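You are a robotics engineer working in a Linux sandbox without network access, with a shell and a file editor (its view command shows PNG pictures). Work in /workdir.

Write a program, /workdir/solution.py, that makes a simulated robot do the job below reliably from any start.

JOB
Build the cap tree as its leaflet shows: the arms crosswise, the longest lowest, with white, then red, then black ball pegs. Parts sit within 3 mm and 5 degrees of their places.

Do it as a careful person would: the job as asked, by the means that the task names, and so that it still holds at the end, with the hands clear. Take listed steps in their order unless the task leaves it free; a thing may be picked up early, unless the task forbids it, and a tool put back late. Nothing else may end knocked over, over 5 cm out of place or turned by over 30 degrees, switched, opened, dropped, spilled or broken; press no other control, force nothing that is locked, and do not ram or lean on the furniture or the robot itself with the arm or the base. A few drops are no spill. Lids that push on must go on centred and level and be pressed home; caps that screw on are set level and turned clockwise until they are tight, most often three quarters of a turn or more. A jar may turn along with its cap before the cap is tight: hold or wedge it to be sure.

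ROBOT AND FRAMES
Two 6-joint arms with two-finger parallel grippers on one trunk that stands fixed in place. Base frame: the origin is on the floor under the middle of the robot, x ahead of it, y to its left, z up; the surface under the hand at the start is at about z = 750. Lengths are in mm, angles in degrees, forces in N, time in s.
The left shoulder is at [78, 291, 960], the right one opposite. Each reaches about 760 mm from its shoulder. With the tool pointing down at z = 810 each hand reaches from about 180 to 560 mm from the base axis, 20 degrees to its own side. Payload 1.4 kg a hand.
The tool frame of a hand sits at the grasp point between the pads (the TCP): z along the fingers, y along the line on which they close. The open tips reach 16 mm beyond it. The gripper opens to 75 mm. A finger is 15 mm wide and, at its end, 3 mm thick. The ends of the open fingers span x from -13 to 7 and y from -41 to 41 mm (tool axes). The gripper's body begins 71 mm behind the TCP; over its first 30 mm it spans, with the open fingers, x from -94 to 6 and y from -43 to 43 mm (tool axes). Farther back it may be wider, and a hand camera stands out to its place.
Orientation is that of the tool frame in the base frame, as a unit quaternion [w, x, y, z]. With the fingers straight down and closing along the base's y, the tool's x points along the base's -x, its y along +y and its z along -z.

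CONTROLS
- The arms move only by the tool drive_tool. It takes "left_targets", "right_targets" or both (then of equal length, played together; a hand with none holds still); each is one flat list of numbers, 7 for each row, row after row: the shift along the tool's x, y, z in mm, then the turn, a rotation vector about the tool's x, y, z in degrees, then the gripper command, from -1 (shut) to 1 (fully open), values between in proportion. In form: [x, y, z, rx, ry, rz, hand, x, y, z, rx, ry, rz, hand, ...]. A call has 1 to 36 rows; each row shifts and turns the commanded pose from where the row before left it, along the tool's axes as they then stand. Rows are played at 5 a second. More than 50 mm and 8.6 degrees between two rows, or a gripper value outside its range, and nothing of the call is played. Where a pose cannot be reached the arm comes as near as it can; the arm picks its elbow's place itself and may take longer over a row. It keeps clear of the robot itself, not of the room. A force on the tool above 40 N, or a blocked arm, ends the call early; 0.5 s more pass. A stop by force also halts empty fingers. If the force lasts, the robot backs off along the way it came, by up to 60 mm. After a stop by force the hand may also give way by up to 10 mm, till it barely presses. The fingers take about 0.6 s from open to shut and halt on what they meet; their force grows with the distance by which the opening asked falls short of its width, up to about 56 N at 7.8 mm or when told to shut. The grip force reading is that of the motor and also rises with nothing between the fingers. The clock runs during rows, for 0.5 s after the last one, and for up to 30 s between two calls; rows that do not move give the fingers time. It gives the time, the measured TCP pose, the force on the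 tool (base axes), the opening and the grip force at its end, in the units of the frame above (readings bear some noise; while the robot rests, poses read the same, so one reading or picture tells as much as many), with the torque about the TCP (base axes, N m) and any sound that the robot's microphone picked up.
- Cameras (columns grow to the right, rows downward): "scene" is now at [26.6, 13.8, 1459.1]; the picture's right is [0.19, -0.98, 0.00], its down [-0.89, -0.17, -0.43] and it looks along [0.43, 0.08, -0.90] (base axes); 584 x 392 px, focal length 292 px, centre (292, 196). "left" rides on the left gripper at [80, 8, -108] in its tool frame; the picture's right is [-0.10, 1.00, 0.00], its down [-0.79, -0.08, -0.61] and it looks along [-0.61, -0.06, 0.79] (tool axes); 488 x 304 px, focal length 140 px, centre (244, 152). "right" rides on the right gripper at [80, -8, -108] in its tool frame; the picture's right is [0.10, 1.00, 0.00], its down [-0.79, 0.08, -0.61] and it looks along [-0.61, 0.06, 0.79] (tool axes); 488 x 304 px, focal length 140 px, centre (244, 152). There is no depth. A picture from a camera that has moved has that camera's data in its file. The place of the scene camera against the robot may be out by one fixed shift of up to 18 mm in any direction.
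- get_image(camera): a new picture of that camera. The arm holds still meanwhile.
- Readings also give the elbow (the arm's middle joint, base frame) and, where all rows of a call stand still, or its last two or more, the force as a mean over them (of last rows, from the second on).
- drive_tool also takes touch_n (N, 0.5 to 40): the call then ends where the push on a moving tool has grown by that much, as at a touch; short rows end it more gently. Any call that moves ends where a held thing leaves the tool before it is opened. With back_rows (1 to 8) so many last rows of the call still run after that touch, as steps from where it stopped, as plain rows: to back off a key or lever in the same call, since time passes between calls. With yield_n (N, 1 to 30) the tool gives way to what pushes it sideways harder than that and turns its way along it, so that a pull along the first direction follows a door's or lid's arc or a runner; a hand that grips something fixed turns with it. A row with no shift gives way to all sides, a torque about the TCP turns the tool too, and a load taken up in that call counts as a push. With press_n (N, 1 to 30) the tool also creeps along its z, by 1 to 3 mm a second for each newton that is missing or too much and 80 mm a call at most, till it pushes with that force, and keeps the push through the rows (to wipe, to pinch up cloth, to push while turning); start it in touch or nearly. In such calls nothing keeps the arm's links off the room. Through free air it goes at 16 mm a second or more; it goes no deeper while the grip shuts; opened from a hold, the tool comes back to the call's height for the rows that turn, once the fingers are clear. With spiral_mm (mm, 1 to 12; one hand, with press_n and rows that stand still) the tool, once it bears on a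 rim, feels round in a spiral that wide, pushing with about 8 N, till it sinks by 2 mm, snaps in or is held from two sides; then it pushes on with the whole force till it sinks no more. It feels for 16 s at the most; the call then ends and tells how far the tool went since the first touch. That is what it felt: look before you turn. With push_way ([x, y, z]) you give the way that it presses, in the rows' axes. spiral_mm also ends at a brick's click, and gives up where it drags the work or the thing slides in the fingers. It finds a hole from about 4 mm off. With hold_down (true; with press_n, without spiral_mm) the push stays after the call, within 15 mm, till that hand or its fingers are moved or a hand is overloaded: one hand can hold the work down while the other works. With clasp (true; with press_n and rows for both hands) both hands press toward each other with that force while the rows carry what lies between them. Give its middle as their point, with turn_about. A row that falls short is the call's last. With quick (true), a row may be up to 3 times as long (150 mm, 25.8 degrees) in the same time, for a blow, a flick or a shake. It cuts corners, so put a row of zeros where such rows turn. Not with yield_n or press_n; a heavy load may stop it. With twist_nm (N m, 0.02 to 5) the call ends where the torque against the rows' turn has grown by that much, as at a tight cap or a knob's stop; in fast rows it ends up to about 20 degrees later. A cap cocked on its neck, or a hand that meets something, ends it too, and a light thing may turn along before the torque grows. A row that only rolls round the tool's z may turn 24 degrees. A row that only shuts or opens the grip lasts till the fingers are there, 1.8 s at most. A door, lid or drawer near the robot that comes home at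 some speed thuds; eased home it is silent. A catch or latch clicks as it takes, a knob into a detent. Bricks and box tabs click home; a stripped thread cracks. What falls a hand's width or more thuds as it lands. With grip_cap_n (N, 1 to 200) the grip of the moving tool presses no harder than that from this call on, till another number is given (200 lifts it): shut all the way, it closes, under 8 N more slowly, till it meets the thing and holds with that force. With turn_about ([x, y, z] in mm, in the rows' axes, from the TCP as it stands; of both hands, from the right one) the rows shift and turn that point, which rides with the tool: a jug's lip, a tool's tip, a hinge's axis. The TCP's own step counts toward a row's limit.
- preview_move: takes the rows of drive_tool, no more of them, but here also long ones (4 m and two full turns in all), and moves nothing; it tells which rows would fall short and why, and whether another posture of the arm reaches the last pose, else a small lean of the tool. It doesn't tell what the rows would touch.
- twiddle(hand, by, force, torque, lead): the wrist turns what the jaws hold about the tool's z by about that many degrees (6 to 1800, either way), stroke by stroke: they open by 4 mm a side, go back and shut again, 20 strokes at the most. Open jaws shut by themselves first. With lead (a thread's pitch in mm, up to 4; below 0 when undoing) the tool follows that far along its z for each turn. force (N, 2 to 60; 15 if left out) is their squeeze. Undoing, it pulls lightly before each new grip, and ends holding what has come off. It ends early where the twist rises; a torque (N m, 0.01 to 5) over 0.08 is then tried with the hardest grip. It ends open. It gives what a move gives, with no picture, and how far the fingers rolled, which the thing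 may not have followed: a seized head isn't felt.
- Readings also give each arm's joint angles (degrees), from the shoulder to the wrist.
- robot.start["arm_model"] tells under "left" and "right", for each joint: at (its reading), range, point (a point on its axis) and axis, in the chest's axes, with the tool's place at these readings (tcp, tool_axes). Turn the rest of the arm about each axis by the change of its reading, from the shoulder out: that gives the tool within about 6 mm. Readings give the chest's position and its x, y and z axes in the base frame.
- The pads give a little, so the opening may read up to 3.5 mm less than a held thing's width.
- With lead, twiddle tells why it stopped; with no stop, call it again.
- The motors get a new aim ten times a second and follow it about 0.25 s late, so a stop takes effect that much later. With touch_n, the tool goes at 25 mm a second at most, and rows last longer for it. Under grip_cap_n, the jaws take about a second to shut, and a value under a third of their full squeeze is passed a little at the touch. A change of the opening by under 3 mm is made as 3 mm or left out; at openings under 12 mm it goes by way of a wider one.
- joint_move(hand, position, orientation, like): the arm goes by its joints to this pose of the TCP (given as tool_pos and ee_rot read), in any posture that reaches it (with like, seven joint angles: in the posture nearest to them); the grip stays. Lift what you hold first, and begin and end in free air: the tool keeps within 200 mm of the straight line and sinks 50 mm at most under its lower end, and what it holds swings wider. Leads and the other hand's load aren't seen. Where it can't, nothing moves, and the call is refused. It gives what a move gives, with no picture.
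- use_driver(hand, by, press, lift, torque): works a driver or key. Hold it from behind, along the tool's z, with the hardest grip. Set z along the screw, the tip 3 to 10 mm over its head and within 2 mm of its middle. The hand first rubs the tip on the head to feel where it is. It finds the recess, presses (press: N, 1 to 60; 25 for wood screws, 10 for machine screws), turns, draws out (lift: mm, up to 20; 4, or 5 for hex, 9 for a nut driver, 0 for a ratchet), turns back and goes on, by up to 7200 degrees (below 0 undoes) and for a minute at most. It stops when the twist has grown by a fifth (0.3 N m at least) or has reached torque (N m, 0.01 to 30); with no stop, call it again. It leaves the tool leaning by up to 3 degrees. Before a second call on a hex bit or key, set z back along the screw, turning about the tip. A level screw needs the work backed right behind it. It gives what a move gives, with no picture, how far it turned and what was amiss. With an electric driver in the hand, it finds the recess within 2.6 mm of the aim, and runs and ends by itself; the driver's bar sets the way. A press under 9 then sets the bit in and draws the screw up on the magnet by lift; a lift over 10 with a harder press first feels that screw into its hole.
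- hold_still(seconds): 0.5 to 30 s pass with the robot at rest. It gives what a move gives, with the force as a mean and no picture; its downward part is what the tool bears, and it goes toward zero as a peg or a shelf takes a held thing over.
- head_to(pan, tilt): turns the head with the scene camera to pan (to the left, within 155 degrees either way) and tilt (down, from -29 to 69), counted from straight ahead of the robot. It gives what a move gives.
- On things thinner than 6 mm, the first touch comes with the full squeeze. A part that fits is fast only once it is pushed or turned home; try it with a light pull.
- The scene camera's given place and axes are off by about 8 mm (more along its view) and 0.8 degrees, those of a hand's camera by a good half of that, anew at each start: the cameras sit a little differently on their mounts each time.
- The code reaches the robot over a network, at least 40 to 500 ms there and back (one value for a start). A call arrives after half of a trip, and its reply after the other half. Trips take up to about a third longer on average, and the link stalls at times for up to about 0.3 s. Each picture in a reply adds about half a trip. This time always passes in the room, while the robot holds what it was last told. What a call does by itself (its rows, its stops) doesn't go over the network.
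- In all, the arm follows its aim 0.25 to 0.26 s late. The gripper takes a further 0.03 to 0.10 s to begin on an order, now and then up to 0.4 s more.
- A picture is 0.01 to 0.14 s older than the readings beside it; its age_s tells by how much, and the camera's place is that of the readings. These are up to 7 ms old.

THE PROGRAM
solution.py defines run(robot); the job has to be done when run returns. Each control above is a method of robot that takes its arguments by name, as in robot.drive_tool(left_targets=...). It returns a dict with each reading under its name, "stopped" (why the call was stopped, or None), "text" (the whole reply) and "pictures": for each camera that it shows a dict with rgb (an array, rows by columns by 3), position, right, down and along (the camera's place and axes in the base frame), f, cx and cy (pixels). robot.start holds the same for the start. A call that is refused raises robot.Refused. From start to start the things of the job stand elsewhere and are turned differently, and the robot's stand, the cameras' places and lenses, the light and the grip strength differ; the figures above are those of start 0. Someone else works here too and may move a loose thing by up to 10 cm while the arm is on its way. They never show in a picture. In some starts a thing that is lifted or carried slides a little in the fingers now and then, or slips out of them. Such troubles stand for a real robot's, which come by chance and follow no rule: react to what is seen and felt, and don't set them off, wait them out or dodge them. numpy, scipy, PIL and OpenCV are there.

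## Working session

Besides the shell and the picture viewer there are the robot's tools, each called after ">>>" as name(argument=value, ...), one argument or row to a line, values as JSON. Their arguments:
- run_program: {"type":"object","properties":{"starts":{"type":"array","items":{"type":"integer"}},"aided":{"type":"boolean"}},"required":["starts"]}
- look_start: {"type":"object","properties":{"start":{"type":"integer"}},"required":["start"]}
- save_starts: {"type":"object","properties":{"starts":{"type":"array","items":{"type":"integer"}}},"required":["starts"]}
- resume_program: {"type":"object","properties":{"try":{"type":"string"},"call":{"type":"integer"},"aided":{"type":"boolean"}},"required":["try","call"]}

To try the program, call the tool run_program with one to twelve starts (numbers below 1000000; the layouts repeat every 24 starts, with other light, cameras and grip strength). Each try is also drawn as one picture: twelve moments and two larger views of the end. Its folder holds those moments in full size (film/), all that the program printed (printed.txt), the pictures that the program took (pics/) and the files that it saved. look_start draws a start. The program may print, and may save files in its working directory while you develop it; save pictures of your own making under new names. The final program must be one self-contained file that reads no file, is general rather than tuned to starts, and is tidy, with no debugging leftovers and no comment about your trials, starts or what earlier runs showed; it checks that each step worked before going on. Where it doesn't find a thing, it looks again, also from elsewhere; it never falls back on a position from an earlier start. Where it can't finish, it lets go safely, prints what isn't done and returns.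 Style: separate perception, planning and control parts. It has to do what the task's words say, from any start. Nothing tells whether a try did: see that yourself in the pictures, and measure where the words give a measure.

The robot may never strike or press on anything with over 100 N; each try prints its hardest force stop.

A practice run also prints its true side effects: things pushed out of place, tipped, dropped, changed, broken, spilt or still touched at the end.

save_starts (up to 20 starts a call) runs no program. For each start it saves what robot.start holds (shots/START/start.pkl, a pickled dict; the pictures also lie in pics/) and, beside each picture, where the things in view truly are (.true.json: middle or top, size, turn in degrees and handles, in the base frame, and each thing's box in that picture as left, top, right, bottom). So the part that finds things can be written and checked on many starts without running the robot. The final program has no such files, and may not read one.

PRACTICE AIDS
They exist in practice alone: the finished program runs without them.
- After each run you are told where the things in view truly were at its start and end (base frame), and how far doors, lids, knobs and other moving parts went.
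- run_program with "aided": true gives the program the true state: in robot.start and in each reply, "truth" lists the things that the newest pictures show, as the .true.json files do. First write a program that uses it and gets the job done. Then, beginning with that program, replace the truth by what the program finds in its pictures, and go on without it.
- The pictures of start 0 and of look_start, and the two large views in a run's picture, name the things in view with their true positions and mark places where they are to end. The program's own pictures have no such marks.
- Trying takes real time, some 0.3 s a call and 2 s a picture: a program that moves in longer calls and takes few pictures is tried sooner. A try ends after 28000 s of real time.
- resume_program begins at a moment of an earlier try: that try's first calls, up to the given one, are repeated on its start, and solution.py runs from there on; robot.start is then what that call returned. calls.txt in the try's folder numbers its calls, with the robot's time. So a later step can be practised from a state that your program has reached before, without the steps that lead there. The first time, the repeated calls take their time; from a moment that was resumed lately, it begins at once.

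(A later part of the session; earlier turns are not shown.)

View /workdir/tmp_m.jpg

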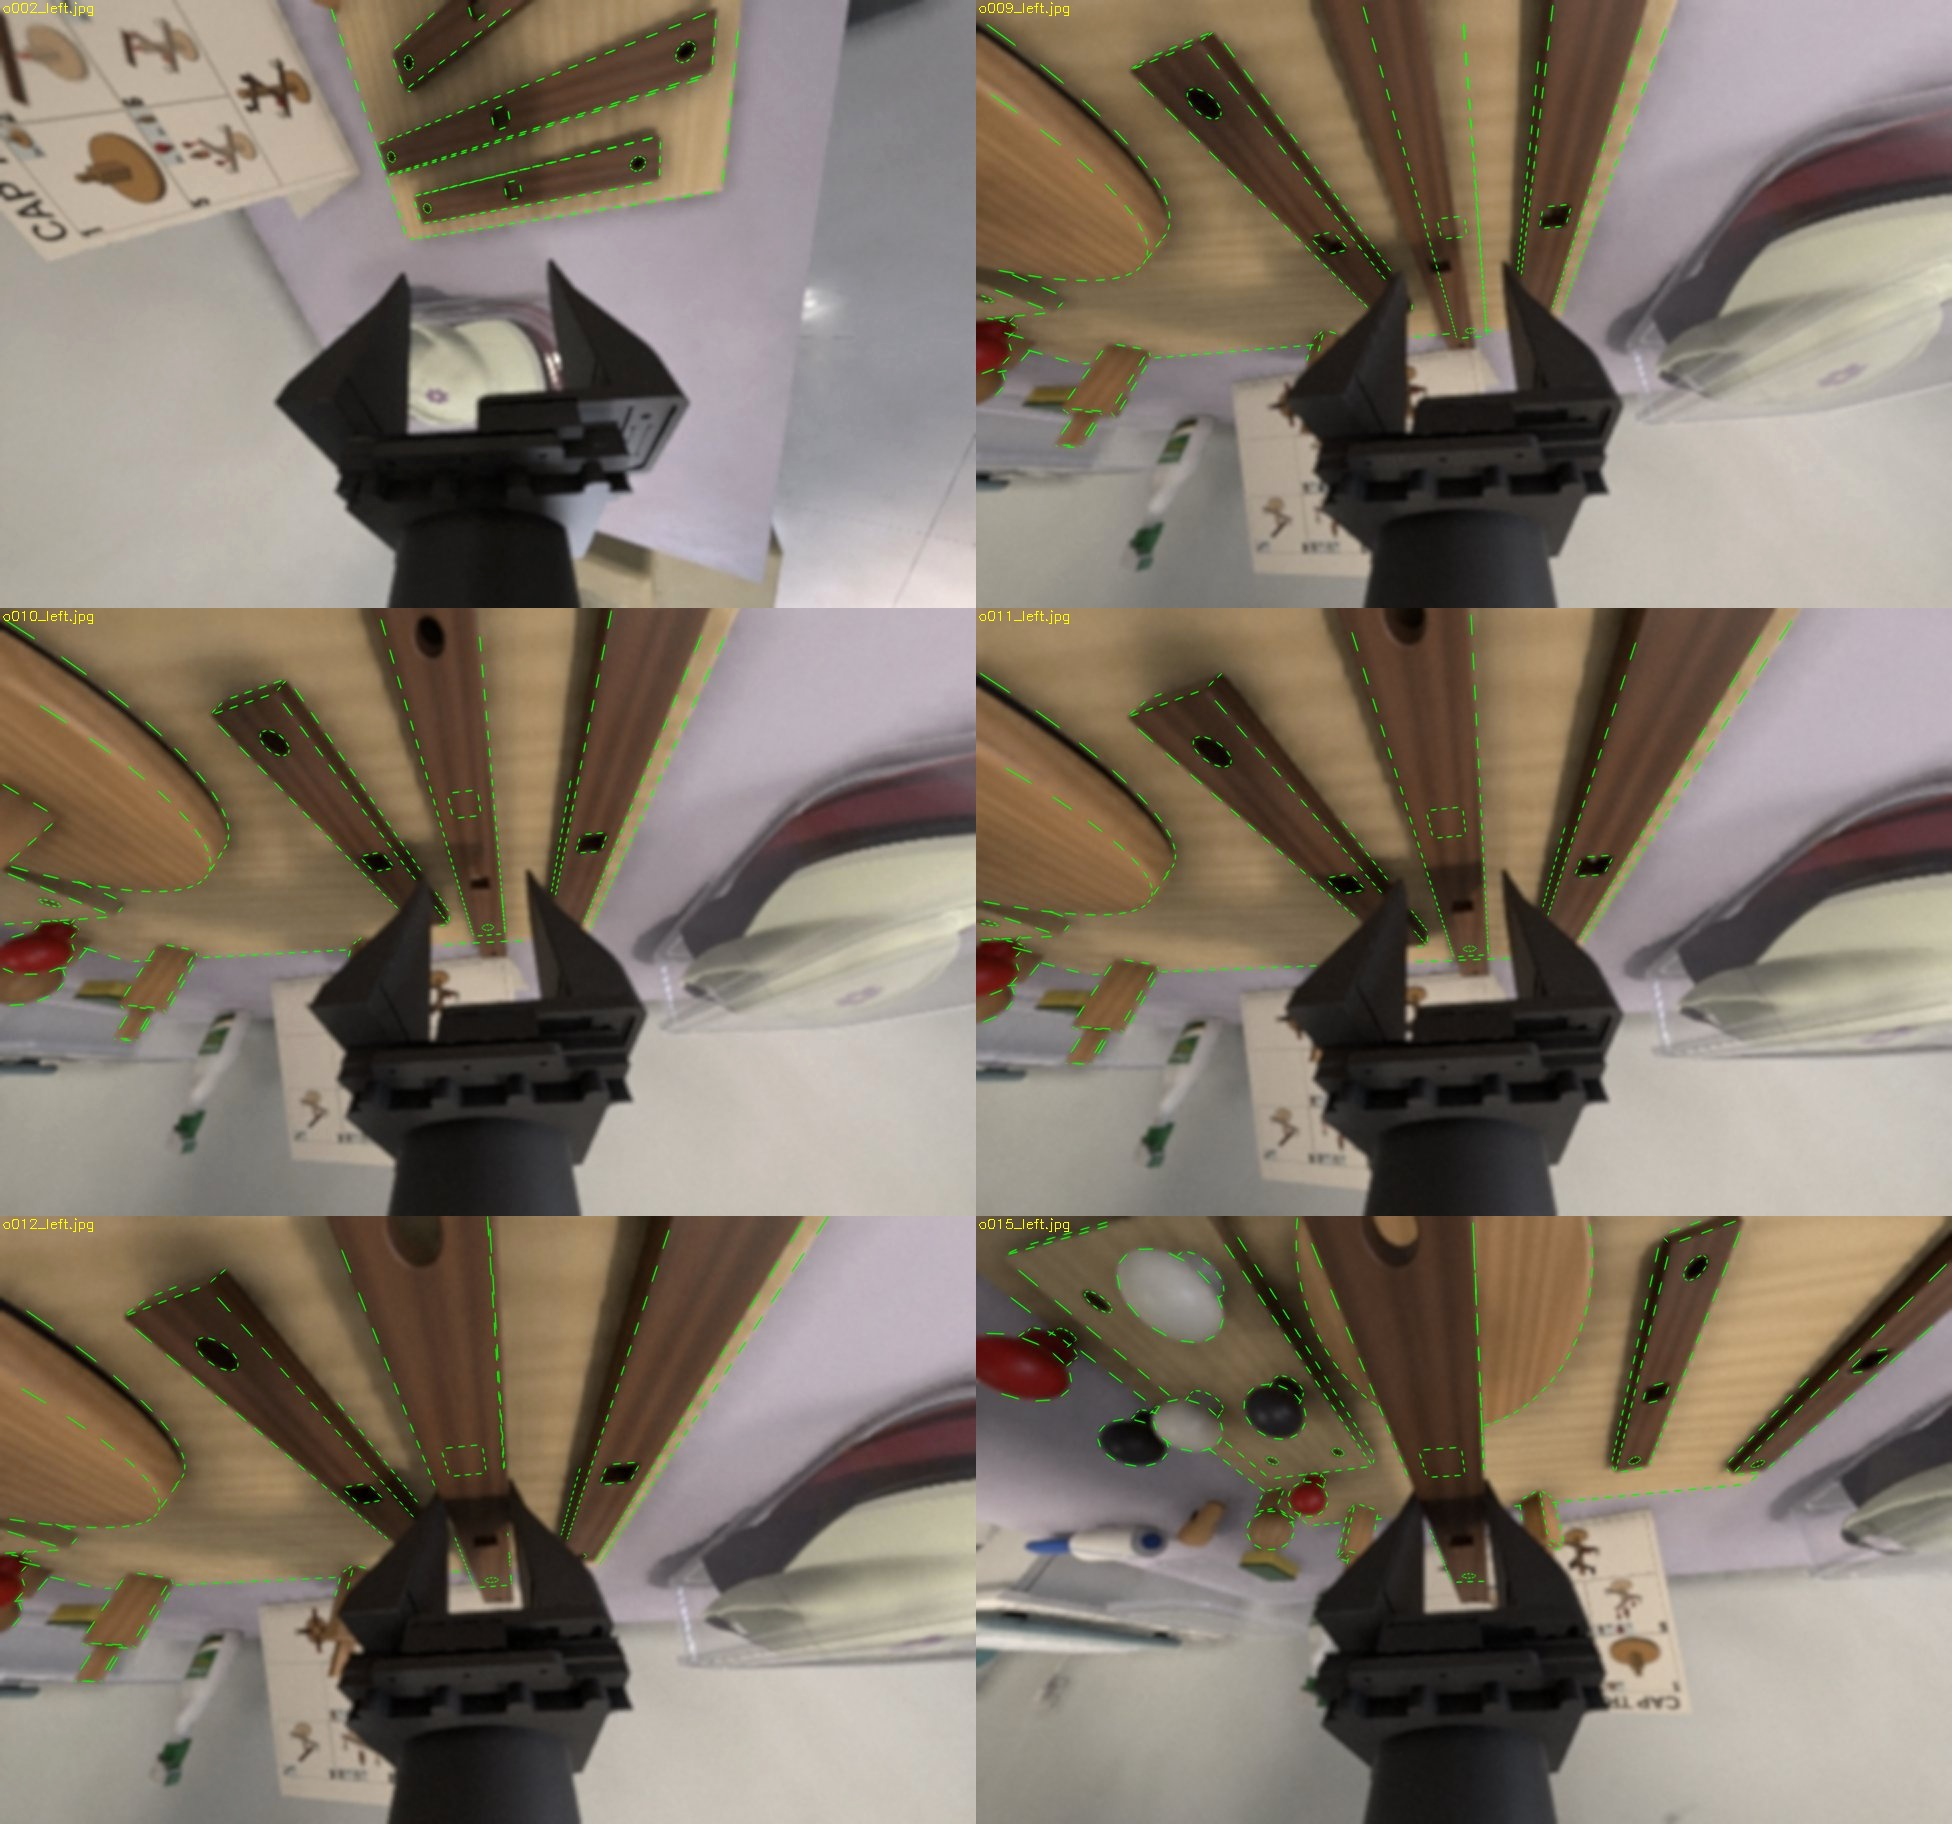

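```bash
cd /workdir && cat src/k_rig.py src/l_scout.py src/n_job.py
```

```text
# =============================================================================
# Control: the robot as a whole
# =============================================================================

class Rig:
    """The robot together with what is believed: it takes pictures and moves the hands through free room."""

    def __init__(self, robot):
        self.robot, self.belief, self.space = robot, Belief(robot.start), Space()
        self.tracker, self.misses = Tracker(self.belief), Counter()
        self.arms = {hand: Arm(robot, self.belief, hand) for hand in SIDE}

    def picture(self, camera):
        reply = self.robot.get_image(camera=camera)
        self.truth = truth_of(reply)  #DBG
        return self.tracker.frame(camera, reply["pictures"][camera])

    def look(self, camera):
        """A new view, learned from. `misses` counts how often in a row a body in plain sight was not there."""
        view = self.tracker.absorb(self.picture(camera))
        for body, fit in view.fits.items():
            absent = fit.pixels > 120 and fit.colour < 0.15 and fit.quality < 0.5
            self.misses[body] = 0 if fit.found else self.misses[body] + absent
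        debug_view(self, view)  #DBG
        return view

    def lost(self):
        return [body for body in self.belief.bodies if self.misses[body] >= 2 and body.kind != "board"]

    def held(self, hand):
        return next(iter(self.belief.riders(hand)), None)

    def planner(self, body, grips=None):
        return Planner(self.belief, self.space, self.belief.bodies, body, grips)

    def room(self, hand):
        belief, load = self.belief, self.held(hand)
        return Room(belief, self.space, [body for body in belief.bodies if body is not load], hand,
                    belief.opening[hand], load and (load.shape, load.local), belief.joints[other(hand)])

    def travel(self, hand, goal):
        """Go to these joint angles; the other hand makes way first."""
        self.park(other(hand))
        self._go(hand, goal)

    def park(self, hand):
        if np.abs(self.belief.joints[hand] - PARKED[hand]).max() > 4:
            self._go(hand, PARKED[hand])

    def _go(self, hand, goal):
        start = self.belief.joints[hand]
        path = self.room(hand).route(start, goal) if self.belief.bodies else np.linspace(start, goal, 20)
        if path is None:
            raise Trouble(f"no free way for the {hand} arm")
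        self.arms[hand].follow(path, 26.0 if self.held(hand) else 38.0)

    def view_of(self, point, distance, slope, avoid=(), hands=None):
        """A view of the point from a hand's camera, not from near the `avoid` views; None if there is none."""
        for hand in hands or sorted(SIDE, key=lambda hand: norm(point - SHOULDER[hand])):
            self.park(other(hand))
            room, start = self.room(hand), self.belief.joints[hand]
            for goal in room.vantage(point, distance, slope, start, [view.eye for view in avoid])[:4]:
                path = room.route(start, goal)
                if path is not None:
                    self.arms[hand].follow(path, 38.0)
                    return self.look(hand)
        return None

# =============================================================================
# Control: looking for the parts
# =============================================================================

HEAD_POSES = [(0, 60), (0, 50), (15, 66), (-15, 66)]
# Points of the board's frame that each hand looks at on its tour.
TOURS = {"left": [(0, 90, 0), (30, 250, 0)], "right": [(-30, -130, 0), (50, -300, 0)]}
# Distance and slope of the camera's sight.
TOUR_VIEW, CLOSE_VIEW = (350.0, 78.0), (215.0, 52.0)


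class Scout:
    """Finds the things, and finds them again when they have been moved.

    `decoys` are things that look like parts while none is missing; `vain` counts the latest surveys that fell short.
    """

    def __init__(self, rig):
        self.rig, self.belief, self.tracker = rig, rig.belief, rig.tracker
        self.views, self.decoys, self.surveys, self.vain = [], [], 0, 0
        self.rng = np.random.default_rng(0)

    def missing(self):
        return list((Counter(PART_NAMES) - Counter(body.name for body in self.belief.bodies)).elements())

    def survey(self, places):
        """Look over the table with all cameras: drop what is gone, find what is missing, map the rest."""
        rig, scatter = self.rig, 45.0 * min(self.surveys, 2)
        if self.vain > 1:
            self._drop_doubtful()
        self.surveys += 1
        self.views = [self.overview()]
        self._drop_gone()
        for body in self._find([name for name in self.missing() if name == "foot" or name in ARM_LENGTH]):
            if body.merit > 0.6:
                self._take_in(body)
        self._map_clutter()
        for hand, points in TOURS.items():
            for point in apply(self.tracker.board.T, points) + at_level(self.rng.uniform(-1, 1, (2, 2)) * scatter, 0):
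                self.views += filter(None, [rig.view_of(point, *TOUR_VIEW, hands=[hand])])
        self._drop_gone()
        for place in places:
            known = self.belief.bodies
            if place.name in self.missing() and place.part not in known and place.base in known:
                self._find_seated(place)
        self._complete(self.decoys if self.vain < 4 else [])
        self.vain = self.vain + 1 if self.missing() else 0
        if not self.vain and not self.decoys:
            self.decoys = self._find(["block", "top"])

    def overview(self):
        """A view from the head, with the hands out of the way."""
        rig = self.rig
        for hand in SIDE:
            rig.park(hand)
        if self.belief.bodies:
            return rig.look("scene")
        for pan, tilt in HEAD_POSES:
            rig.robot.head_to(pan=pan, tilt=tilt)
            view = rig.picture("scene")
            T = find_board(view)
            if T is not None:
                self.belief.add(Body("board", T), spread(6, 1), ("camera", "scene"))
                self.tracker.rest_on_ground(self.tracker.board)
                return self.tracker.absorb(view)
        raise Trouble("the board was not found")

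    def _find(self, names, ruled_out=()):
        return find_parts(self.tracker.renew(self.views), self.belief.bodies + list(ruled_out), names)

    def _take_in(self, body):
        self.belief.add(body, rest_spread(body), self.tracker.board)
        self.tracker.rest_on_ground(body)
        debug_body(self.rig, "take in %.2f" % body.merit, body)  #DBG

    def _drop_doubtful(self):
        """Forget the loose parts that were never plain to see: one of them may have been taken for another."""
        for body in [body for body in self.belief.bodies if body.parent is None and body.merit < 0.68]:
            if body.kind in ("block", "top", "peg"):
                self.belief.forget(body)

    def _drop_gone(self):
        """Forget the bodies that most views show not to be there any more, with all that they bear."""
        for body in self.belief.bodies[1:]:
            family = self.belief.family(body)
            fits = [view.fits[member] for view in self.views for member in family if member in view.fits]
            fits = [fit for fit in fits if fit.pixels > 60 and (fit.size > 5 or fit.colour < 0.2)]
            if body in self.belief.bodies and fits and np.mean([fit.colour * fit.found for fit in fits]) < 0.12:
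                note("gone", body.name, body.centre)  #DBG
                if body.kind == "foot" and self.belief.riders(body):
                    self._find_tree(body)
                else:
                    for member in family[::-1]:
                        self.belief.forget(member)
        self.rig.misses.clear()

    def _find_tree(self, foot):
        """Find the foot again, with all that it bears."""
        family = self.belief.family(foot)
        views, others = self.tracker.renew(self.views), [body for body in self.belief.bodies if body not in family]
        fits = []
        for guess, yaw in product(rank_parts(views, others, [foot.name])[:2], range(-90, 90, 6)):
            motion = twist(np.r_[guess.centre - foot.centre, 0, 0, yaw], foot.centre)
            fit = fit_things(views, [(body.shape, motion @ body.T) for body in family], guess.centre,
                             spread((4, 4, 1), (0.3, 0.3, 4)), [body.solid for body in others])
            fits.append((fit.score, fit.quality, fit.motion @ motion @ foot.T))
        _, quality, T = max(fits, key=lambda fit: fit[0], default=(0, 0, None))
        if quality < 0.45:
            raise Misplaced("the tree was not found")
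        self.belief.displace(foot, T, spread((3, 3, 0.5), (0.2, 0.2, 2)))
        for view in views:
            view.fits = {body: fit for body, fit in view.fits.items() if body not in family}

    def _find_seated(self, place):
        """Take in a missing part if it turns out to be at this place of the tree."""
        views, others = self.tracker.renew(self.views), [body.solid for body in self.belief.bodies]
        body = Body(place.name, place.seat)
        fit = fit_things(views, [body.solid], body.centre, spread((2, 2, 5), 3), others)
        body = Body(place.name, fit.motion @ body.T)
        shares, pixels = np.transpose([colour_match(view, body, others) for view in views])
        if fit.quality > 0.5 and shares @ pixels > 0.4 * pixels.sum():
            self.belief.add(body, spread(2, 3), place.base)
            self.tracker.adopt(place)

    def _map_clutter(self):
        clutter = Clutter()
        clutter.carve(self.tracker.renew(self.views), self.belief.bodies)
        self.rig.space.set_clutter(clutter)
        self.clutter = clutter  #DBG

    def _complete(self, ruled_out):
        """Take in the parts that are plain to see, and inspect the doubtful candidates."""
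        for _ in range(5):
            found = self._find(self.missing(), ruled_out)
            doubtful = [b for b in found if b.merit < 0.62 or angle(b.axis, Z) > 12 or b.colour == "black"]
            for body in found:
                if body not in doubtful:
                    self._take_in(body)
            self._map_clutter()
            ruled_out = ruled_out + [body for body in doubtful if not self._inspect(body)]
            if not found or not self.missing():
                break
        self._map_clutter()

    def _inspect(self, suspect):
        """Look closely at a candidate from two sides, and take in the missing part that lies there, if any."""
        close = []
        for _ in range(2):
            close += filter(None, [self.rig.view_of(suspect.centre, *CLOSE_VIEW, avoid=close)])
        views = self.tracker.renew(close if len(close) > 1 else close + self.views)
        self.views += close
        names = [name for name in self.missing() if Body(name, np.eye(4)).colour == suspect.colour]
        best = rank_parts(views, self.belief.bodies, names, suspect)[:1]
        if best and best[0].merit > max(0.59 - 0.03 * self.vain, 0.5):
            self._take_in(best[0])
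            return True
        return False


# =============================================================================
# The job
# =============================================================================

MOST_STEPS, MOST_TROUBLES, MOST_SEARCHES, MOST_SWINGS = 70, 20, 8, 3
# An arm counts as square to the foot when its pegs are this near to their places (mm).
SQUARE = 1.4


class Job:
    """Fills the tree's places one after another, and recovers from what goes wrong."""

    def __init__(self, robot):
        self.rig = Rig(robot)
        self.belief, self.scout = self.rig.belief, Scout(self.rig)
        self.places, self.fetched, self.handler, self.goal = [], Counter(), None, None
        self.unsure, self.checks, self.done = True, 0, False

    def build(self):
        troubles = 0
        for _ in range(MOST_STEPS):
            troubles += not self._attempt(self._step)
            if self.done or troubles > MOST_TROUBLES or self.scout.vain >= MOST_SEARCHES:
                break

    def leave(self):
        """End with the hands empty and clear, and say how things stand."""
        for patient in (True, False, False):
            self._attempt(self._empty_hand, patient)
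        for hand in SIDE:
            self._attempt(self.rig.park, hand)
        left = [place.name for place in self.places if not place.part] if self.places else PART_NAMES[1:]
        print("The cap tree is built." if self.done else "Not done: " + (", ".join(left) or "the last check") + ".")
        debug_end(self)  #DBG

    def _attempt(self, action, *arguments):
        """Run an action, and take note of its trouble. Returns whether it went well."""
        try:
            action(*arguments)
            return True
        except Exception as trouble:
            print(f"{type(trouble).__name__}: {trouble}.")
            debug_trace(trouble)  #DBG
            note("TROUBLE", trouble)  #DBG
            debug_state(self, "t%d" % _N[0])  #DBG
            self.unsure = self.unsure or type(trouble) not in (Trouble, Shifted)
            if self.handler and not isinstance(trouble, Shifted):
                self.rig.space.shunned.append((self.handler.hand, self.handler.target))
                self.handler.failures += 1
            return False

    def _step(self):
        """Do the next thing that is needed."""
        if self.handler:
            self._empty_hand(self.handler.failures < 2)
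            return
        if self.unsure or self.rig.lost() or self.scout.missing():
            self.scout.survey(self.places)
            self.unsure = False
            debug_state(self)  #DBG
        for place in self.places:
            if place.part not in self.belief.bodies:
                self.rig.tracker.adopt(place)
        if self.scout.missing():
            raise Misplaced("not found: " + ", ".join(self.scout.missing()))
        if self.places and all(place.part for place in self.places):
            self._check_tree()
            return
        move, goal = self._next_move()
        self._carry_out(move, goal)
        if goal.part and goal.base.kind == "arm" and len(self.belief.riders(goal.base)) == 2:
            self._square_up(goal)

    def _next_move(self):
        """The next move, and the place that it serves."""
        belief, space = self.belief, self.rig.space
        if any(place.part for place in self.places):
            plan = Rehearsal(belief, space, self.places)
        else:
            plan = plan_tree(belief, space, belief.of_kind("foot")[0])
            move = Move(HOPELESS) if self.places else better_stand(belief, space, plan)
            self.places = plan.places
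            if move.body:
                return move, move.place
        note("PLAN", " ".join("%s %.1f%s" % (p.name[0] + p.name.split()[-1][0], plan.costs[p], "E" * (plan.parts[p] in plan.early)) for p in plan.places))  #DBG
        for place in plan.places[1:]:
            body = plan.parts[place]
            if body in plan.early and self.fetched[body] < 2:
                move = self.rig.planner(body).fetch(place, HOPELESS, plan.planner(body, place))
                if move.body:
                    return move, place
        place = plan.places[0]
        planner = self.rig.planner(plan.parts[place])
        move = planner.direct(place) if self.fetched[planner.body] >= 3 else Move(HOPELESS)
        move = move if move.body else planner.bring(place)
        if not move.body:
            raise Misplaced(f"no way to bring the {place.name} to its place")
        return move, place

    def _carry_out(self, move, goal):
        debug_move(move, goal)  #DBG
        self.handler, self.goal = Handler(self.rig, move.hand, move.body, move.grips), goal
        if move.turn is None:
            self.handler.shove(move.grip, move.place)
        elif move.body.kind == "foot":
            self.handler.drag(move.grip, move.place)
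        else:
            self.handler.pick(move.grip)
            self.fetched[move.body] += move.place is not goal
            self._deliver(move.place)
        self.handler = None

    def _deliver(self, place):
        """Set the held body at the place, planning anew whenever it has slid in the fingers."""
        for _ in range(3):
            move = self._load_planner().direct(place)
            if not move.body:
                break
            try:
                return self.handler.put(place, move.turn)
            except Shifted:
                note("TROUBLE slid")  #DBG
                self.handler.get_clear()
        raise Shifted(f"the {place.name} sits badly in the hand")

    def _square_up(self, place):
        """By the peg at this place, swing the arm that has just got it square to the foot."""
        bar = place.bearer
        for _ in range(MOST_SWINGS):
            self.scout.overview()
            yaw = bar.offset(bar.part, bar.T)[5]
            note("   square yaw", yaw, "true", debug_yaw(self, bar))  #DBG
            move = self.rig.planner(place.part).direct(place)
            if norm(np.radians(yaw) * place.local[:2, 3]) < SQUARE or not move.body:
                break
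            self.handler = Handler(self.rig, move.hand, move.body, move.grips)
            self.handler.swing(move.grip, place, -yaw)
            self.handler = None

    def _load_planner(self):
        return self.rig.planner(self.handler.body, present_grip(self.handler.body, self.handler.grips))

    def _empty_hand(self, patient):
        """After trouble, get the hand clear and set down what it holds: if `patient`, where it serves later."""
        handler = self.handler
        if not handler:
            return
        handler.get_clear()
        if handler.holding:
            planner, move = self._load_planner(), Move(HOPELESS)
            if patient:
                move = planner.detour(self.goal, HOPELESS, self.rig.planner(handler.body))
            move = move if move.body else planner.set_down()
            if not move.body:
                raise Trouble(f"no place to set the {handler.body.name} down")
            debug_move(move, None)  #DBG
            handler.put(move.place, move.turn)
        self.handler = None

    def _check_tree(self):
        """With the hands clear, see that every part still sits in its place."""
        self.scout.overview()
        gone = [place.name for place in self.places if self.rig.misses[place.part]]
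        self.checks += 1
        if gone and self.checks < 3:
            raise Misplaced("not seen on the tree: " + ", ".join(gone))
        self.done = True


def run(robot):
    job = Job(robot)
    job.build()
    job.leave()
```

```bash
cd /workdir && cat rp.py t42.py; sed -n 1,200p dbg.py
```

```text
"""replay helpers: pictures of a run with the belief of a saved state"""
from sol import *
import json,glob,pickle
from PIL import Image
def pictures(run):
    out=[]
    for f in sorted(glob.glob('/workdir/runs/%s/pics/*.png'%run)):
        if f.split('/')[-1][:3]=='000': continue
        j=json.load(open(f[:-4]+'.json'));out.append((f[:-4].split('_')[-1],f,j))
    return out
def picture(entry):
    c,f,j=entry
    return c,dict(j,rgb=np.array(Image.open(f))[...,:3])
def replay(run,state,numbers,keep=lambda b:True):
    B,C,S,places=load_state('/workdir/runs/%s/state%s.pkl'%(run,state));tr=Tracker(B);tr.finger_fits=dict.fromkeys(SIDE,9);P=pictures(run);views=[]
    for b in B.bodies[::-1]:
        if not keep(b): B.forget(b)
    for n in numbers:
        c,p=picture(P[n])
        for h in SIDE:
            B.opening[h]=75
            if h!=c: B.moved(h,forward(h,PARKED[h])[0])
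        views.append(tr.absorb(tr.frame(c,p)))
    return B,tr,tr.renew(views)
COL={'board':(120,200,230),'table':(200,150,170),'timber':(0,140,255),'walnut':(30,50,110),'white':(255,255,255),'red':(0,0,255),'black':(0,0,0)}
def classes(v): return np.uint8(sum(v.shares[k][...,None]*np.array(c) for k,c in COL.items())+(1-sum(v.shares.values()))[...,None]*np.array([0,160,0]))
from rp import *
import sol
run='runs/027_start23'
P=pictures('027_start23')
for n,off in ((154,(.2,.5,8.8)),(156,(-1.2,-1.6,6.9)),(158,(-.2,-3.9,6.8)),(157,(-1.4,-2.6,16.8))):
    B,C,S,places=load_state(run+'/statet159.pkl');tr=Tracker(B);tr.finger_fits=dict(left=9,right=9)
    pl=[p for p in places if p.name=='black peg' and p.T[1,3]<50][0]
    c,p=picture(P[n]);v=View(c,p);B.moved(c,v.T@inv(B.mount[c]));B.opening[c]=36
    peg=Body('black peg',shifted(pl.seat,np.array(off)));B.add(peg,spread(1,1),c);B.attach(peg,c)
    tr.board_tone={'scene':np.array([4.5,.2,-.3])}
    dip=13-off[2] if off[2]<13 else 6;tip=pl.tipped(dip)
    B.loosen(pl.base,spread(0.2,(0.5,2.5,0.7),pl.base.T[:3,:3]))
    v=tr.absorb(tr.frame(c,p));print(n,c,'after look bt %.1f'%angle(pl.base.axis,Z),'sunk %.1f'%(13-pl.offset(peg,pl.seat)[2]),end=' ')
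    sol.note=print
    tr.prefer(v,pl.base,tip);print('   -> bt %.1f sunk %.1f'%(angle(pl.base.axis,Z),13-pl.offset(peg,pl.seat)[2]))
import pickle as _pk
def draw(view,things,scale=2,crop=None,colour=(0,255,0)):
    im=cv2.resize(np.clip(130*view.light[...,::-1]**(1/GAMMA)*1.25,0,255).astype('uint8'),None,fx=scale,fy=scale,interpolation=cv2.INTER_CUBIC)
    if len(things):
        a,b=view.outline(things)
        for p,q in zip(view.project(a*.75+b*.25)[0],view.project(a*.25+b*.75)[0]):
            if abs(p-q).max()<40: cv2.line(im,tuple((((p+.5)*scale-.5)*16).astype(int)),tuple((((q+.5)*scale-.5)*16).astype(int)),colour,1,cv2.LINE_AA,4)
    if crop is not None: im=im[int(crop[1]*scale):int(crop[3]*scale),int(crop[0]*scale):int(crop[2]*scale)]
    return im
KIND={'tree foot':'foot','trunk block':'block','ball peg':'white peg','tree top':'top','cap tree board':'board','long arm':'long arm','medium arm':'medium arm','short arm':'short arm'}
def true_bodies(things,tilted=False):
    out=[]
    for t in things:
        if t['name'] in KIND and 'size' in t and (tilted or not t['tilt']):
            k=KIND[t['name']];c=np.array(t['centre']);c[2]=t['foot_top_z'][0]
            b=Body(k,pose(rot((t['yaw']+(90 if k=='board' else 0))*Z),c));b.truth=t;out.append(b)
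    return out
np.set_printoptions(precision=1,suppress=True,linewidth=250)
_LOG=[]
def note(*a):
    s=' '.join(('%.2f'%x if isinstance(x,float) else str(x)) for x in a)
    with open('log.txt','a') as f: f.write(s+'\n')
class NoClutter:
    def distance(self,p): return np.full(len(p),1e3)
def truth_of(r):
    t=r.get('truth') or []
    return t if isinstance(t,list) else t['things']
def why(P,hand,q):
    room=P.rooms[hand];T,places,axes=room.belief.arm(hand,q);centres,radii=link_spheres(places,axes);g=place_points(T,room.points);out=[]
    for nm,X_,r in(('grip',g,room.radii),('link',centres[:,:7],radii[:7]+4)):
        d=room.gaps(X_,r)
        if d.min()<9:
            i=np.unravel_index(d.argmin(),d.shape);p=X_[i];b=min(P.others,key=lambda b:b.distance(p));e=b.distance(p)-r[i[1]]
            out.append('%s@%d %s gap %.0f (%s %.0f, z %.0f)'%(nm,i[0],np.int32(room.points[i[1]]) if nm=='grip' else i[1],d.min(),b.name,e,p[2]))
    return 'm%.0f trunk %s '%(joint_margin(q).min(),np.int32(room._off_the_trunk(q).min(1)))+'; '.join(out)
def explain(P,T,rise=LIFT,own=0):
    for hand in SIDE:
        c=P.access(hand,T,rise,slice(None))+own;j,k=np.unravel_index(c.argmin(),c.shape)
        if not np.isfinite(c.min()): print('   ',hand,'no reach');continue
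        at=T@P.turns[k]@P.grips.poses[j];G=P.grips.poses[j];q=P.belief.joints_for(hand,np.array([at,shifted(at,P.grips.retreat(at,T)),shifted(at,rise*Z)]))
        print('   ',hand,'%.1f tilt %d'%(c.min(),np.degrees(np.arctan2(G[0,2],-G[2,2]))),'z',np.round(at[:3,2]*100),why(P,hand,q))
import time as _time
_N=[0];_T0=_time.time();_TRUE={}
def _ab(b): return b.name[0]+b.kind[0]
def _mid(b): return apply(b.T,[0,0,b.shape.height/2])
def _yaw(T): return np.degrees(np.arctan2(T[1,0],T[0,0]))
def _true(b,L,within=30):
    T=[t for t in L if 'size' in t and KIND.get(t['name'],' x').split()[-1]==b.kind and (b.kind!='arm' or t['name']==b.name)]
    t=min(T,key=lambda t:norm(_mid(b)-t['centre']),default=None)
    return t if t and norm(_mid(b)-t['centre'])<within else None
def _err(b,L):
    t=_true(b,L,45)
    if not t: return None
    return np.r_[_mid(b)-t['centre'],((_yaw(b.T)-t['yaw']+45)%90-45)*(b.kind!='peg'),angle(b.axis,Z)-t['tilt']]
def debug_trace(e):
    import traceback
    if not isinstance(e,Trouble): note('TROUBLE CRASH',traceback.format_exc());print(traceback.format_exc())
def debug_view(rig,view):
    _N[0]+=1
    cv2.imwrite('o%03d_%s.jpg'%(_N[0],view.camera),draw(view,[b.solid for b in rig.belief.bodies],2),[1,85])
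    note('look',_N[0],view.camera,'t%d'%(_time.time()-_T0),'reg %.2f'%view.registration.quality,' '.join('%s:%d/%d%s'%(_ab(b),100*f.quality,100*f.colour,'!'*int(f.strayed)+'?'*(not f.found)) for b,f in view.fits.items() if f.size>5))
    for t in rig.truth:
        if 'size' in t: _TRUE[t['name'],tuple(np.round(np.array(t['centre'])/10))]=t
def debug_body(rig,tag,b):
    e=_err(b,rig.truth or [])
    if e is None and tag[:4]=='take': e=_err(b,list(_TRUE.values()))
    e0=_err(rig.tracker.board,list(_TRUE.values()))
    note('  ',tag,b.name,b.centre,'tilt %d'%angle(b.axis,Z),'err',e if e is None or e0 is None else e-np.r_[e0[:2],0,0,0])
def debug_seat(rig,place,b,reply=None,tag='watch'):
    L=truth_of(reply) if reply else rig.truth;e,f=_err(b,L),_err(place.base,L);r=None
    if e is not None and f is not None:
        r=e-f;r[:3]-=np.radians(f[3])*np.cross(Z,_mid(b)-_mid(place.base))
    note('  ',tag,b.name,'off',place.offset(b,place.seat),'bt %.1f'%angle(place.base.axis,Z),'true',(_true(place.base,L,45) or {}).get('tilt'),'relerr',r)
def debug_move(m,goal):
    G=m.grip;at=m.body.T@G;to=m.place.T@(np.eye(4) if m.turn is None else m.turn)@G
    note('MOVE',m.body.name,m.body.centre,m.hand,'cost %.1f'%m.cost,'SHOVE'*(m.turn is None)+'direct' if m.place is goal else 'SHOVE '*(m.turn is None)+ 'stop %s t%d'%(m.place.T[:3,3],angle(m.place.T[:3,2],Z)),'griptilt %d'%angle(G[:3,2],-Z),'op %d'%m.grips.opening,'z',np.round(at[:3,2]*100),np.round(to[:3,2]*100))
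def debug_state(job,tag=None):
    if not hasattr(job.scout,'clutter'): return
    B=job.belief;ix=lambda k:B.bodies.index(k) if isinstance(k,Body) else k
    _pk.dump(dict(P=B.P,slots={ix(k):v for k,v in B.slots.items()},error={k:v for k,v in B.error.items() if not isinstance(k,Body)},joints=B.joints,opening=B.opening,mount=B.mount,
        bodies=[(b.name,b.T,b.local,ix(b.parent)) for b in B.bodies],field=np.float16(job.scout.clutter.field),boxes=job.scout.clutter.boxes,places=[(p.local,ix(p.part) if p.part in B.bodies else None) for p in job.places]),open('state%s.pkl'%(tag or 's%d'%job.scout.surveys),'wb'))
def trim(C):
    solid=C.field<0
    for T in C.boxes: solid[CLEAR_BOX.distance(at_level(apply(inv(T),C.cells[:,:,0])[...,:2],100.))<30,13:]=False
    C.field=8*np.where(solid,.5-distance_transform_edt(solid),distance_transform_edt(~solid)-.5)
def load_state(f):
    d=_pk.load(open(f,'rb'));B=Belief.__new__(Belief);B.bodies=[Body(n,T) for n,T,_,_ in d['bodies']];ob=lambda k:B.bodies[k] if isinstance(k,int) else k
    for b,(_,_,l,p) in zip(B.bodies,d['bodies']): b.local,b.parent=l,ob(p)
    B.P,B.error,B.joints,B.opening,B.mount=d['P'],d['error'],d['joints'],d['opening'],d['mount'];B.slots={ob(k):v for k,v in d['slots'].items()}
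    C=Clutter();C.field=np.float64(d['field']);C.boxes=d.get('boxes',[]);trim(C);S=Space();S.set_clutter(C);places=[]
    if d['places']:
        places=tree_places(B.of_kind('foot')[0],_yaw(d['places'][0][0]))
        for p,(_,k) in zip(places,d['places']): p.part=ob(k)
    return B,C,S,places
def debug_yaw(job,bar):
    L=job.rig.truth
    if not L: return None
    ts=[_true(b,L) for b in job.belief.riders(bar.part)];f=_true(bar.support,L)
    if len(ts)<2 or not all(ts) or not f: return None
    d=np.array(ts[0]['centre'])-ts[1]['centre'];y=np.degrees(np.arctan2(d[1],d[0]))
    return '%.2f vs belief foot %.2f'%((y-f['yaw']+45)%90-45,(y-_yaw(bar.T)+45)%90-45)
def debug_end(job):
    job.rig.look('scene')
    for p in job.places:
        if p.part: note('END',p.name,p.offset(p.part,p.T),p.offset(p.part,p.seat))
    if job.rig.truth:
        L=list({(t['name'],tuple(t['centre'])):t for c in('scene','left','right') for t in truth_of(job.rig.robot.get_image(camera=c)) if 'size' in t}.values())
        ts=[(p,_true(p.part,L)) for p in job.places if p.part];f=_true(job.belief.of_kind('foot')[0],L);out=[]
        for k in range(0,len(ts)-3,4):
            a,b=ts[k+2][1],ts[k+3][1]
            if a and b and f: d=np.array(a['centre'])-b['centre'];out.append('%.1f/%.1f'%((np.degrees(np.arctan2(d[1],d[0]))-f['yaw']+45)%90-45,ts[k][0].offset(ts[k][0].part,ts[k][0].T)[5]))
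        note('TRUE yaw',*out,'tilt',max([t['tilt'] for _,t in ts if t]+[0]),'unmatched',sum(not t for _,t in ts),'foot %.1f'%_err(job.belief.of_kind('foot')[0],L)[3] if f else '')
        if f:
            F=job.belief.of_kind('foot')[0].T;y=_yaw(F)-_err(job.belief.of_kind('foot')[0],L)[3];c=np.array(f['centre'])-61*Z
            note('TRUE strict',*['%.1f'%norm(apply(pose(rot(y*Z),c)@p.local,[0,0,p.part.shape.height/2])-t['centre']) if t else '-' for p,t in ts])
    print('pics',_N[0],'t',int(_time.time()-_T0))
```

```bash
cd /workdir && for r in runs/02[0-8]_start*; do n=$(grep -c "TROUBLE.*\(lies otherwise\|is not where it was\|has been moved\)" $r/log.txt 2>/dev/null); [ "$n" != "0" ] && echo "$r $(grep 'TROUBLE.*\(lies otherwise\|is not where it was\|has been moved\)' $r/log.txt | cut -c9- | tr '\n' ';')"; done; ls runs | grep -c "02[0-8]_start"; for s in 81 84 85 83 79 72; do echo == $s; grep -n "recapture.*True\|confirm.*arm\|TROUBLE" runs/028_start$s/log.txt | head -14 | cut -c1-150; done
```

```text
runs/020_start18 the block lies otherwise than thought;the red peg is not where it was;
runs/020_start2 the top lies otherwise than thought;the top lies otherwise than thought;
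runs/020_start23 the top lies otherwise than thought;
runs/020_start29 something has been moved;the medium arm is not where it was;the medium arm is not where it was;
runs/021_start14 the block is not where it was;
runs/021_start2 the tree is not where it was;the tree is not where it was;the short arm is not where it was;
runs/022_start52 the red peg lies otherwise than thought;the black peg is not where it was;the black peg lies otherwise than thought;
runs/022_start56 the block lies otherwise than thought;
runs/022_start57 the white peg is not where it was;
runs/022_start60 the long arm lies otherwise than thought;
runs/022_start67 the long arm lies otherwise than thought;
runs/023_start25 the white peg is not where it was;the black peg lies otherwise than thought;
runs/023_start58 the long arm lies otherwise than thought;
runs/023_start65 the white peg is not where it was;
runs/023_start70 the tree is not where it was;
runs/024_start18 the short arm is not where it was;
runs/024_start48 the block lies otherwise than thought;the block is not where it was;
runs/025_start54 something has been moved;
runs/026_start23 the long arm is not where it was;
runs/026_start29 the block lies otherwise than thought;
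runs/026_start50 the long arm is not where it was;the white peg is not where it was;
runs/026_start62 the block is not where it was;
runs/027_start23 the short arm lies otherwise than thought;
runs/027_start29 the top lies otherwise than thought;the top lies otherwise than thought;
runs/027_start48 the medium arm is not where it was;
runs/028_start72 the block lies otherwise than thought;the block is not where it was;
runs/028_start75 the long arm lies otherwise than thought;the long arm lies otherwise than thought;
runs/028_start81 the long arm lies otherwise than thought;the long arm lies otherwise than thought;
runs/028_start83 the short arm lies otherwise than thought;the short arm lies otherwise than thought;the short arm lies otherwise than thought;
runs/028_start84 the long arm lies otherwise than thought;the long arm lies otherwise than thought;
runs/028_start85 the long arm lies otherwise than thought;the red peg is not where it was;
runs/028_start92 something has been moved;
77
== 81
47:   recapture long arm here -11.1 0.32 best 26.9 0.72 c0.95 [34.   6.9 -2.9  5.1 -1.4 -0.2] True
48:   confirm q0.70 c0.96 long arm [390.6 396.1 762.4] tilt 5 err [-13.1   2.   -2.6   0.6   5.7]
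49:TROUBLE the long arm lies otherwise than thought
56:   confirm q0.67 c0.96 long arm [389.8 395.4 762.3] tilt 5 err [-13.9   1.9  -2.7   0.6   5.7]
60:   confirm q0.67 c0.96 long arm [393.5 395.5 762.8] tilt 5 err [-12.8   1.7  -2.2   0.3   5.4]
97:   recapture long arm here -4.2 0.44 best 12.1 0.68 c0.78 [-2.7  0.4  3.1  0.3  2.8  0.5] True
137:   recapture long arm here -11.5 0.39 best 11.9 0.64 c0.98 [-0.2  0.1  2.1  0.5  3.  -0.1] True
165:   recapture long arm here 1.5 0.56 best 12.7 0.65 c0.99 [-0.5  0.2  1.5  0.7  2.1 -0.3] True
254:TROUBLE slid
570:TROUBLE the long arm does not go into its seat
599:   recapture long arm here 16.6 0.58 best 32.7 0.70 c0.96 [17.6 -0.4 -1.3  3.5 -0.1  0.1] True
600:   confirm q0.71 c0.96 long arm [445.2 394.8 762.8] tilt 3 err [ 5.  -0.6 -2.2 -1.   3.9]
601:TROUBLE the long arm lies otherwise than thought
608:   confirm q0.72 c0.96 long arm [444.8 394.8 762.6] tilt 4 err [ 4.4 -0.6 -2.4 -1.   4.2]
== 84
176:   recapture long arm here -32.6 0.15 best 1.2 0.50 c0.97 [-61.5 -13.4  -3.5  -3.3   0.1  -0.7] True
177:   confirm q0.61 c0.97 long arm [441.3 258.  760.5] tilt 2 err None
178:TROUBLE the long arm lies otherwise than thought
185:   confirm q0.57 c0.89 long arm [441.7 257.4 760.4] tilt 2 err None
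190:   confirm q0.56 c0.89 long arm [441.5 256.9 760.3] tilt 2 err None
216:   recapture long arm here -4.8 0.41 best 0.7 0.54 c0.85 [-3.6  3.8  5.3 -2.5 -3.7 -1.1] True
508:TROUBLE the long arm does not go into its seat
513:   recapture long arm here -2.7 0.51 best 8.2 0.61 c0.70 [ 3.7  0.7 -1.1  0.9 -2.2 -0. ] True
529:   recapture long arm here 14.7 0.59 best 27.0 0.67 c0.92 [-5.4 -0.7  1.8  7.3  0.3  0. ] True
537:   confirm q0.51 c0.84 long arm [519.7 302.3 765.3] tilt 0 err None
540:   recapture long arm here 13.7 0.57 best 26.7 0.68 c0.97 [86.4 23.  -0.4  1.2  0.8 -0.8] True
541:   confirm q0.72 c0.98 long arm [606.8 325.  764.9] tilt 1 err [-5.9  3.  -0.1  0.3  1.3]
542:TROUBLE the long arm lies otherwise than thought
551:   confirm q0.74 c0.96 long arm [607.  324.9 765. ] tilt 1 err [-5.7  2.9 -0.   0.5  1.3]
== 85
45:TROUBLE not found: red peg
73:   confirm q0.72 c0.86 long arm [463.3 371.6 763.8] tilt 0 err [24.9  1.8 -1.2  0.7  0.2]
76:   recapture long arm here 22.2 0.68 best 37.0 0.84 c0.92 [-26.   -0.7  -0.4  -2.4  -0.3  -0.1] True
77:   confirm q0.84 c0.92 long arm [437.6 367.1 763.1] tilt 2 err [-0.6  1.  -1.9  0.5  2.6]
78:TROUBLE the long arm lies otherwise than thought
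87:   confirm q0.80 c0.93 long arm [436.6 366.  762.9] tilt 2 err [-0.7  1.1 -2.1  0.5  2.5]
92:   confirm q0.84 c0.94 long arm [436.  365.3 762.9] tilt 2 err [-0.7  1.  -2.1  0.5  2.5]
453:   confirm q0.73 c0.91 medium arm [401.8 439.3 764.2] tilt 1 err [-2.9  1.3 -0.8  0.5  1.1]
458:   confirm q0.81 c0.90 medium arm [401.9 439.3 764.2] tilt 1 err [-2.9  1.2 -0.8  0.5  1.1]
589:TROUBLE the right hand met something
599:TROUBLE the red peg is not where it was
810:   confirm q0.82 c0.88 short arm [467.  308.8 764.4] tilt 1 err [-1.4  1.1 -0.6  0.5  1.2]
815:   confirm q0.83 c0.70 short arm [467.  308.7 764.4] tilt 1 err [-1.4  1.1 -0.6  0.5  1.2]
== 83
55:   confirm q0.89 c0.61 short arm [516.3 221.5 765. ] tilt 0 err [-2.4  0.2  0.   0.6  0.4]
61:   confirm q0.84 c0.54 short arm [517.1 218.9 764.7] tilt 0 err [-1.3  0.3 -0.3  0.2  0.3]
101:   confirm q0.77 c0.93 long arm [515.  280.9 764.3] tilt 0 err [-1.3  0.6 -0.7  0.3  0.5]
105:   confirm q0.81 c0.95 long arm [514.1 281.  764.4] tilt 0 err [-1.4  0.2 -0.6  0.4  0.5]
380:   confirm q0.85 c0.93 medium arm [519.7 346.4 763.9] tilt 0 err [-1.6  1.6 -1.1  0.4  0.7]
384:   confirm q0.84 c0.94 medium arm [519.7 346.5 764. ] tilt 0 err [-1.7  1.4 -1.   0.4  0.7]
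396:TROUBLE the medium arm slipped out of the fingers
417:   confirm q0.78 c0.92 medium arm [505.5 273.9 764.8] tilt 0 err [-1.1 -0.4 -0.2  0.4  0.2]
421:   confirm q0.77 c0.95 medium arm [505.4 273.7 764.8] tilt 0 err [-1.3 -0.5 -0.2  0.4  0.2]
432:   recapture medium arm here 1.9 0.48 best 23.2 0.81 c0.52 [ 2.2 -0.8 -6.1 -0.6 -2.   0.1] True
780:   recapture short arm here 19.0 0.56 best 57.1 0.87 c0.90 [-26.1 -15.4   0.1  -2.6  -1.3  -0.3] True
781:   confirm q0.87 c0.90 short arm [ 475.5 -339.8  757.1] tilt 3 err [35.1 14.2  0.1  0.2  3.1]
782:TROUBLE the short arm lies otherwise than thought
789:   confirm q0.58 c0.52 short arm [ 475.4 -339.5  757.1] tilt 3 err None
== 79
47:   confirm q0.87 c0.87 short arm [503.1 216.3 765.1] tilt 0 err [-1.1 -0.   0.1  0.2  0.1]
51:   confirm q0.85 c0.88 short arm [503.9 215.6 765. ] tilt 0 err [-1.   0.   0.   0.1  0.1]
90:   confirm q0.75 c0.98 long arm [505.7 281.4 764.5] tilt 0 err [ 0.5  1.2 -0.5 -0.1  1. ]
95:   confirm q0.82 c0.94 long arm [505.1 281.3 764.6] tilt 1 err [ 0.2  0.9 -0.4  0.   1.1]
108:   recapture long arm here 8.2 0.57 best 28.9 0.85 c0.95 [-0.5  1.2 -3.7 -2.6 -1.9 -0.4] True
425:   confirm q0.83 c0.94 medium arm [502.4 346.4 764.9] tilt 0 err [-0.3  2.  -0.1 -0.2  1. ]
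429:   confirm q0.87 c0.93 medium arm [502.4 346.4 764.9] tilt 1 err [-0.3  1.9 -0.1 -0.2  1. ]
759:   confirm q0.83 c0.97 short arm [578.7 164.3 764.9] tilt 0 err [-0.3  0.7 -0.1 -0.2  0.8]
763:   confirm q0.83 c0.97 short arm [579.  164.2 764.8] tilt 0 err [-0.1  0.8 -0.2 -0.2  0.8]
1000:   recapture black peg here 6.0 0.71 best 12.6 0.83 c0.60 [-0.5 -0.2  1.2 -4.8 -0.9  2.6] True
== 72
51:   recapture block here -16.9 0.30 best 28.4 0.84 c0.96 [ 6.6  0.1 -0.6 -0.1  8.5  1.7] True
53:TROUBLE the block lies otherwise than thought
63:TROUBLE the block is not where it was
130:   confirm q0.67 c0.95 long arm [376.4 324.9 765.3] tilt 0 err [ 1.3  0.2  0.3 -0.5  0.3]
134:   confirm q0.72 c0.94 long arm [376.4 323.6 765.1] tilt 0 err [ 1.4  0.4  0.1 -0.6  0.3]
511:   confirm q0.84 c0.93 medium arm [374.  386.4 764.7] tilt 1 err [ 1.9  1.6 -0.3 -0.4  1. ]
515:   confirm q0.84 c0.94 medium arm [373.9 386.3 764.8] tilt 1 err [ 1.9  1.4 -0.2 -0.4  1.1]
648:TROUBLE the red peg is not seen in the hand
931:   confirm q0.82 c0.92 short arm [374.2 254.9 764.6] tilt 1 err [ 1.   1.3 -0.4 -0.5  1.4]
936:   confirm q0.84 c0.94 short arm [374.2 254.7 764.6] tilt 1 err [ 1.   1.3 -0.4 -0.5  1.4]
```

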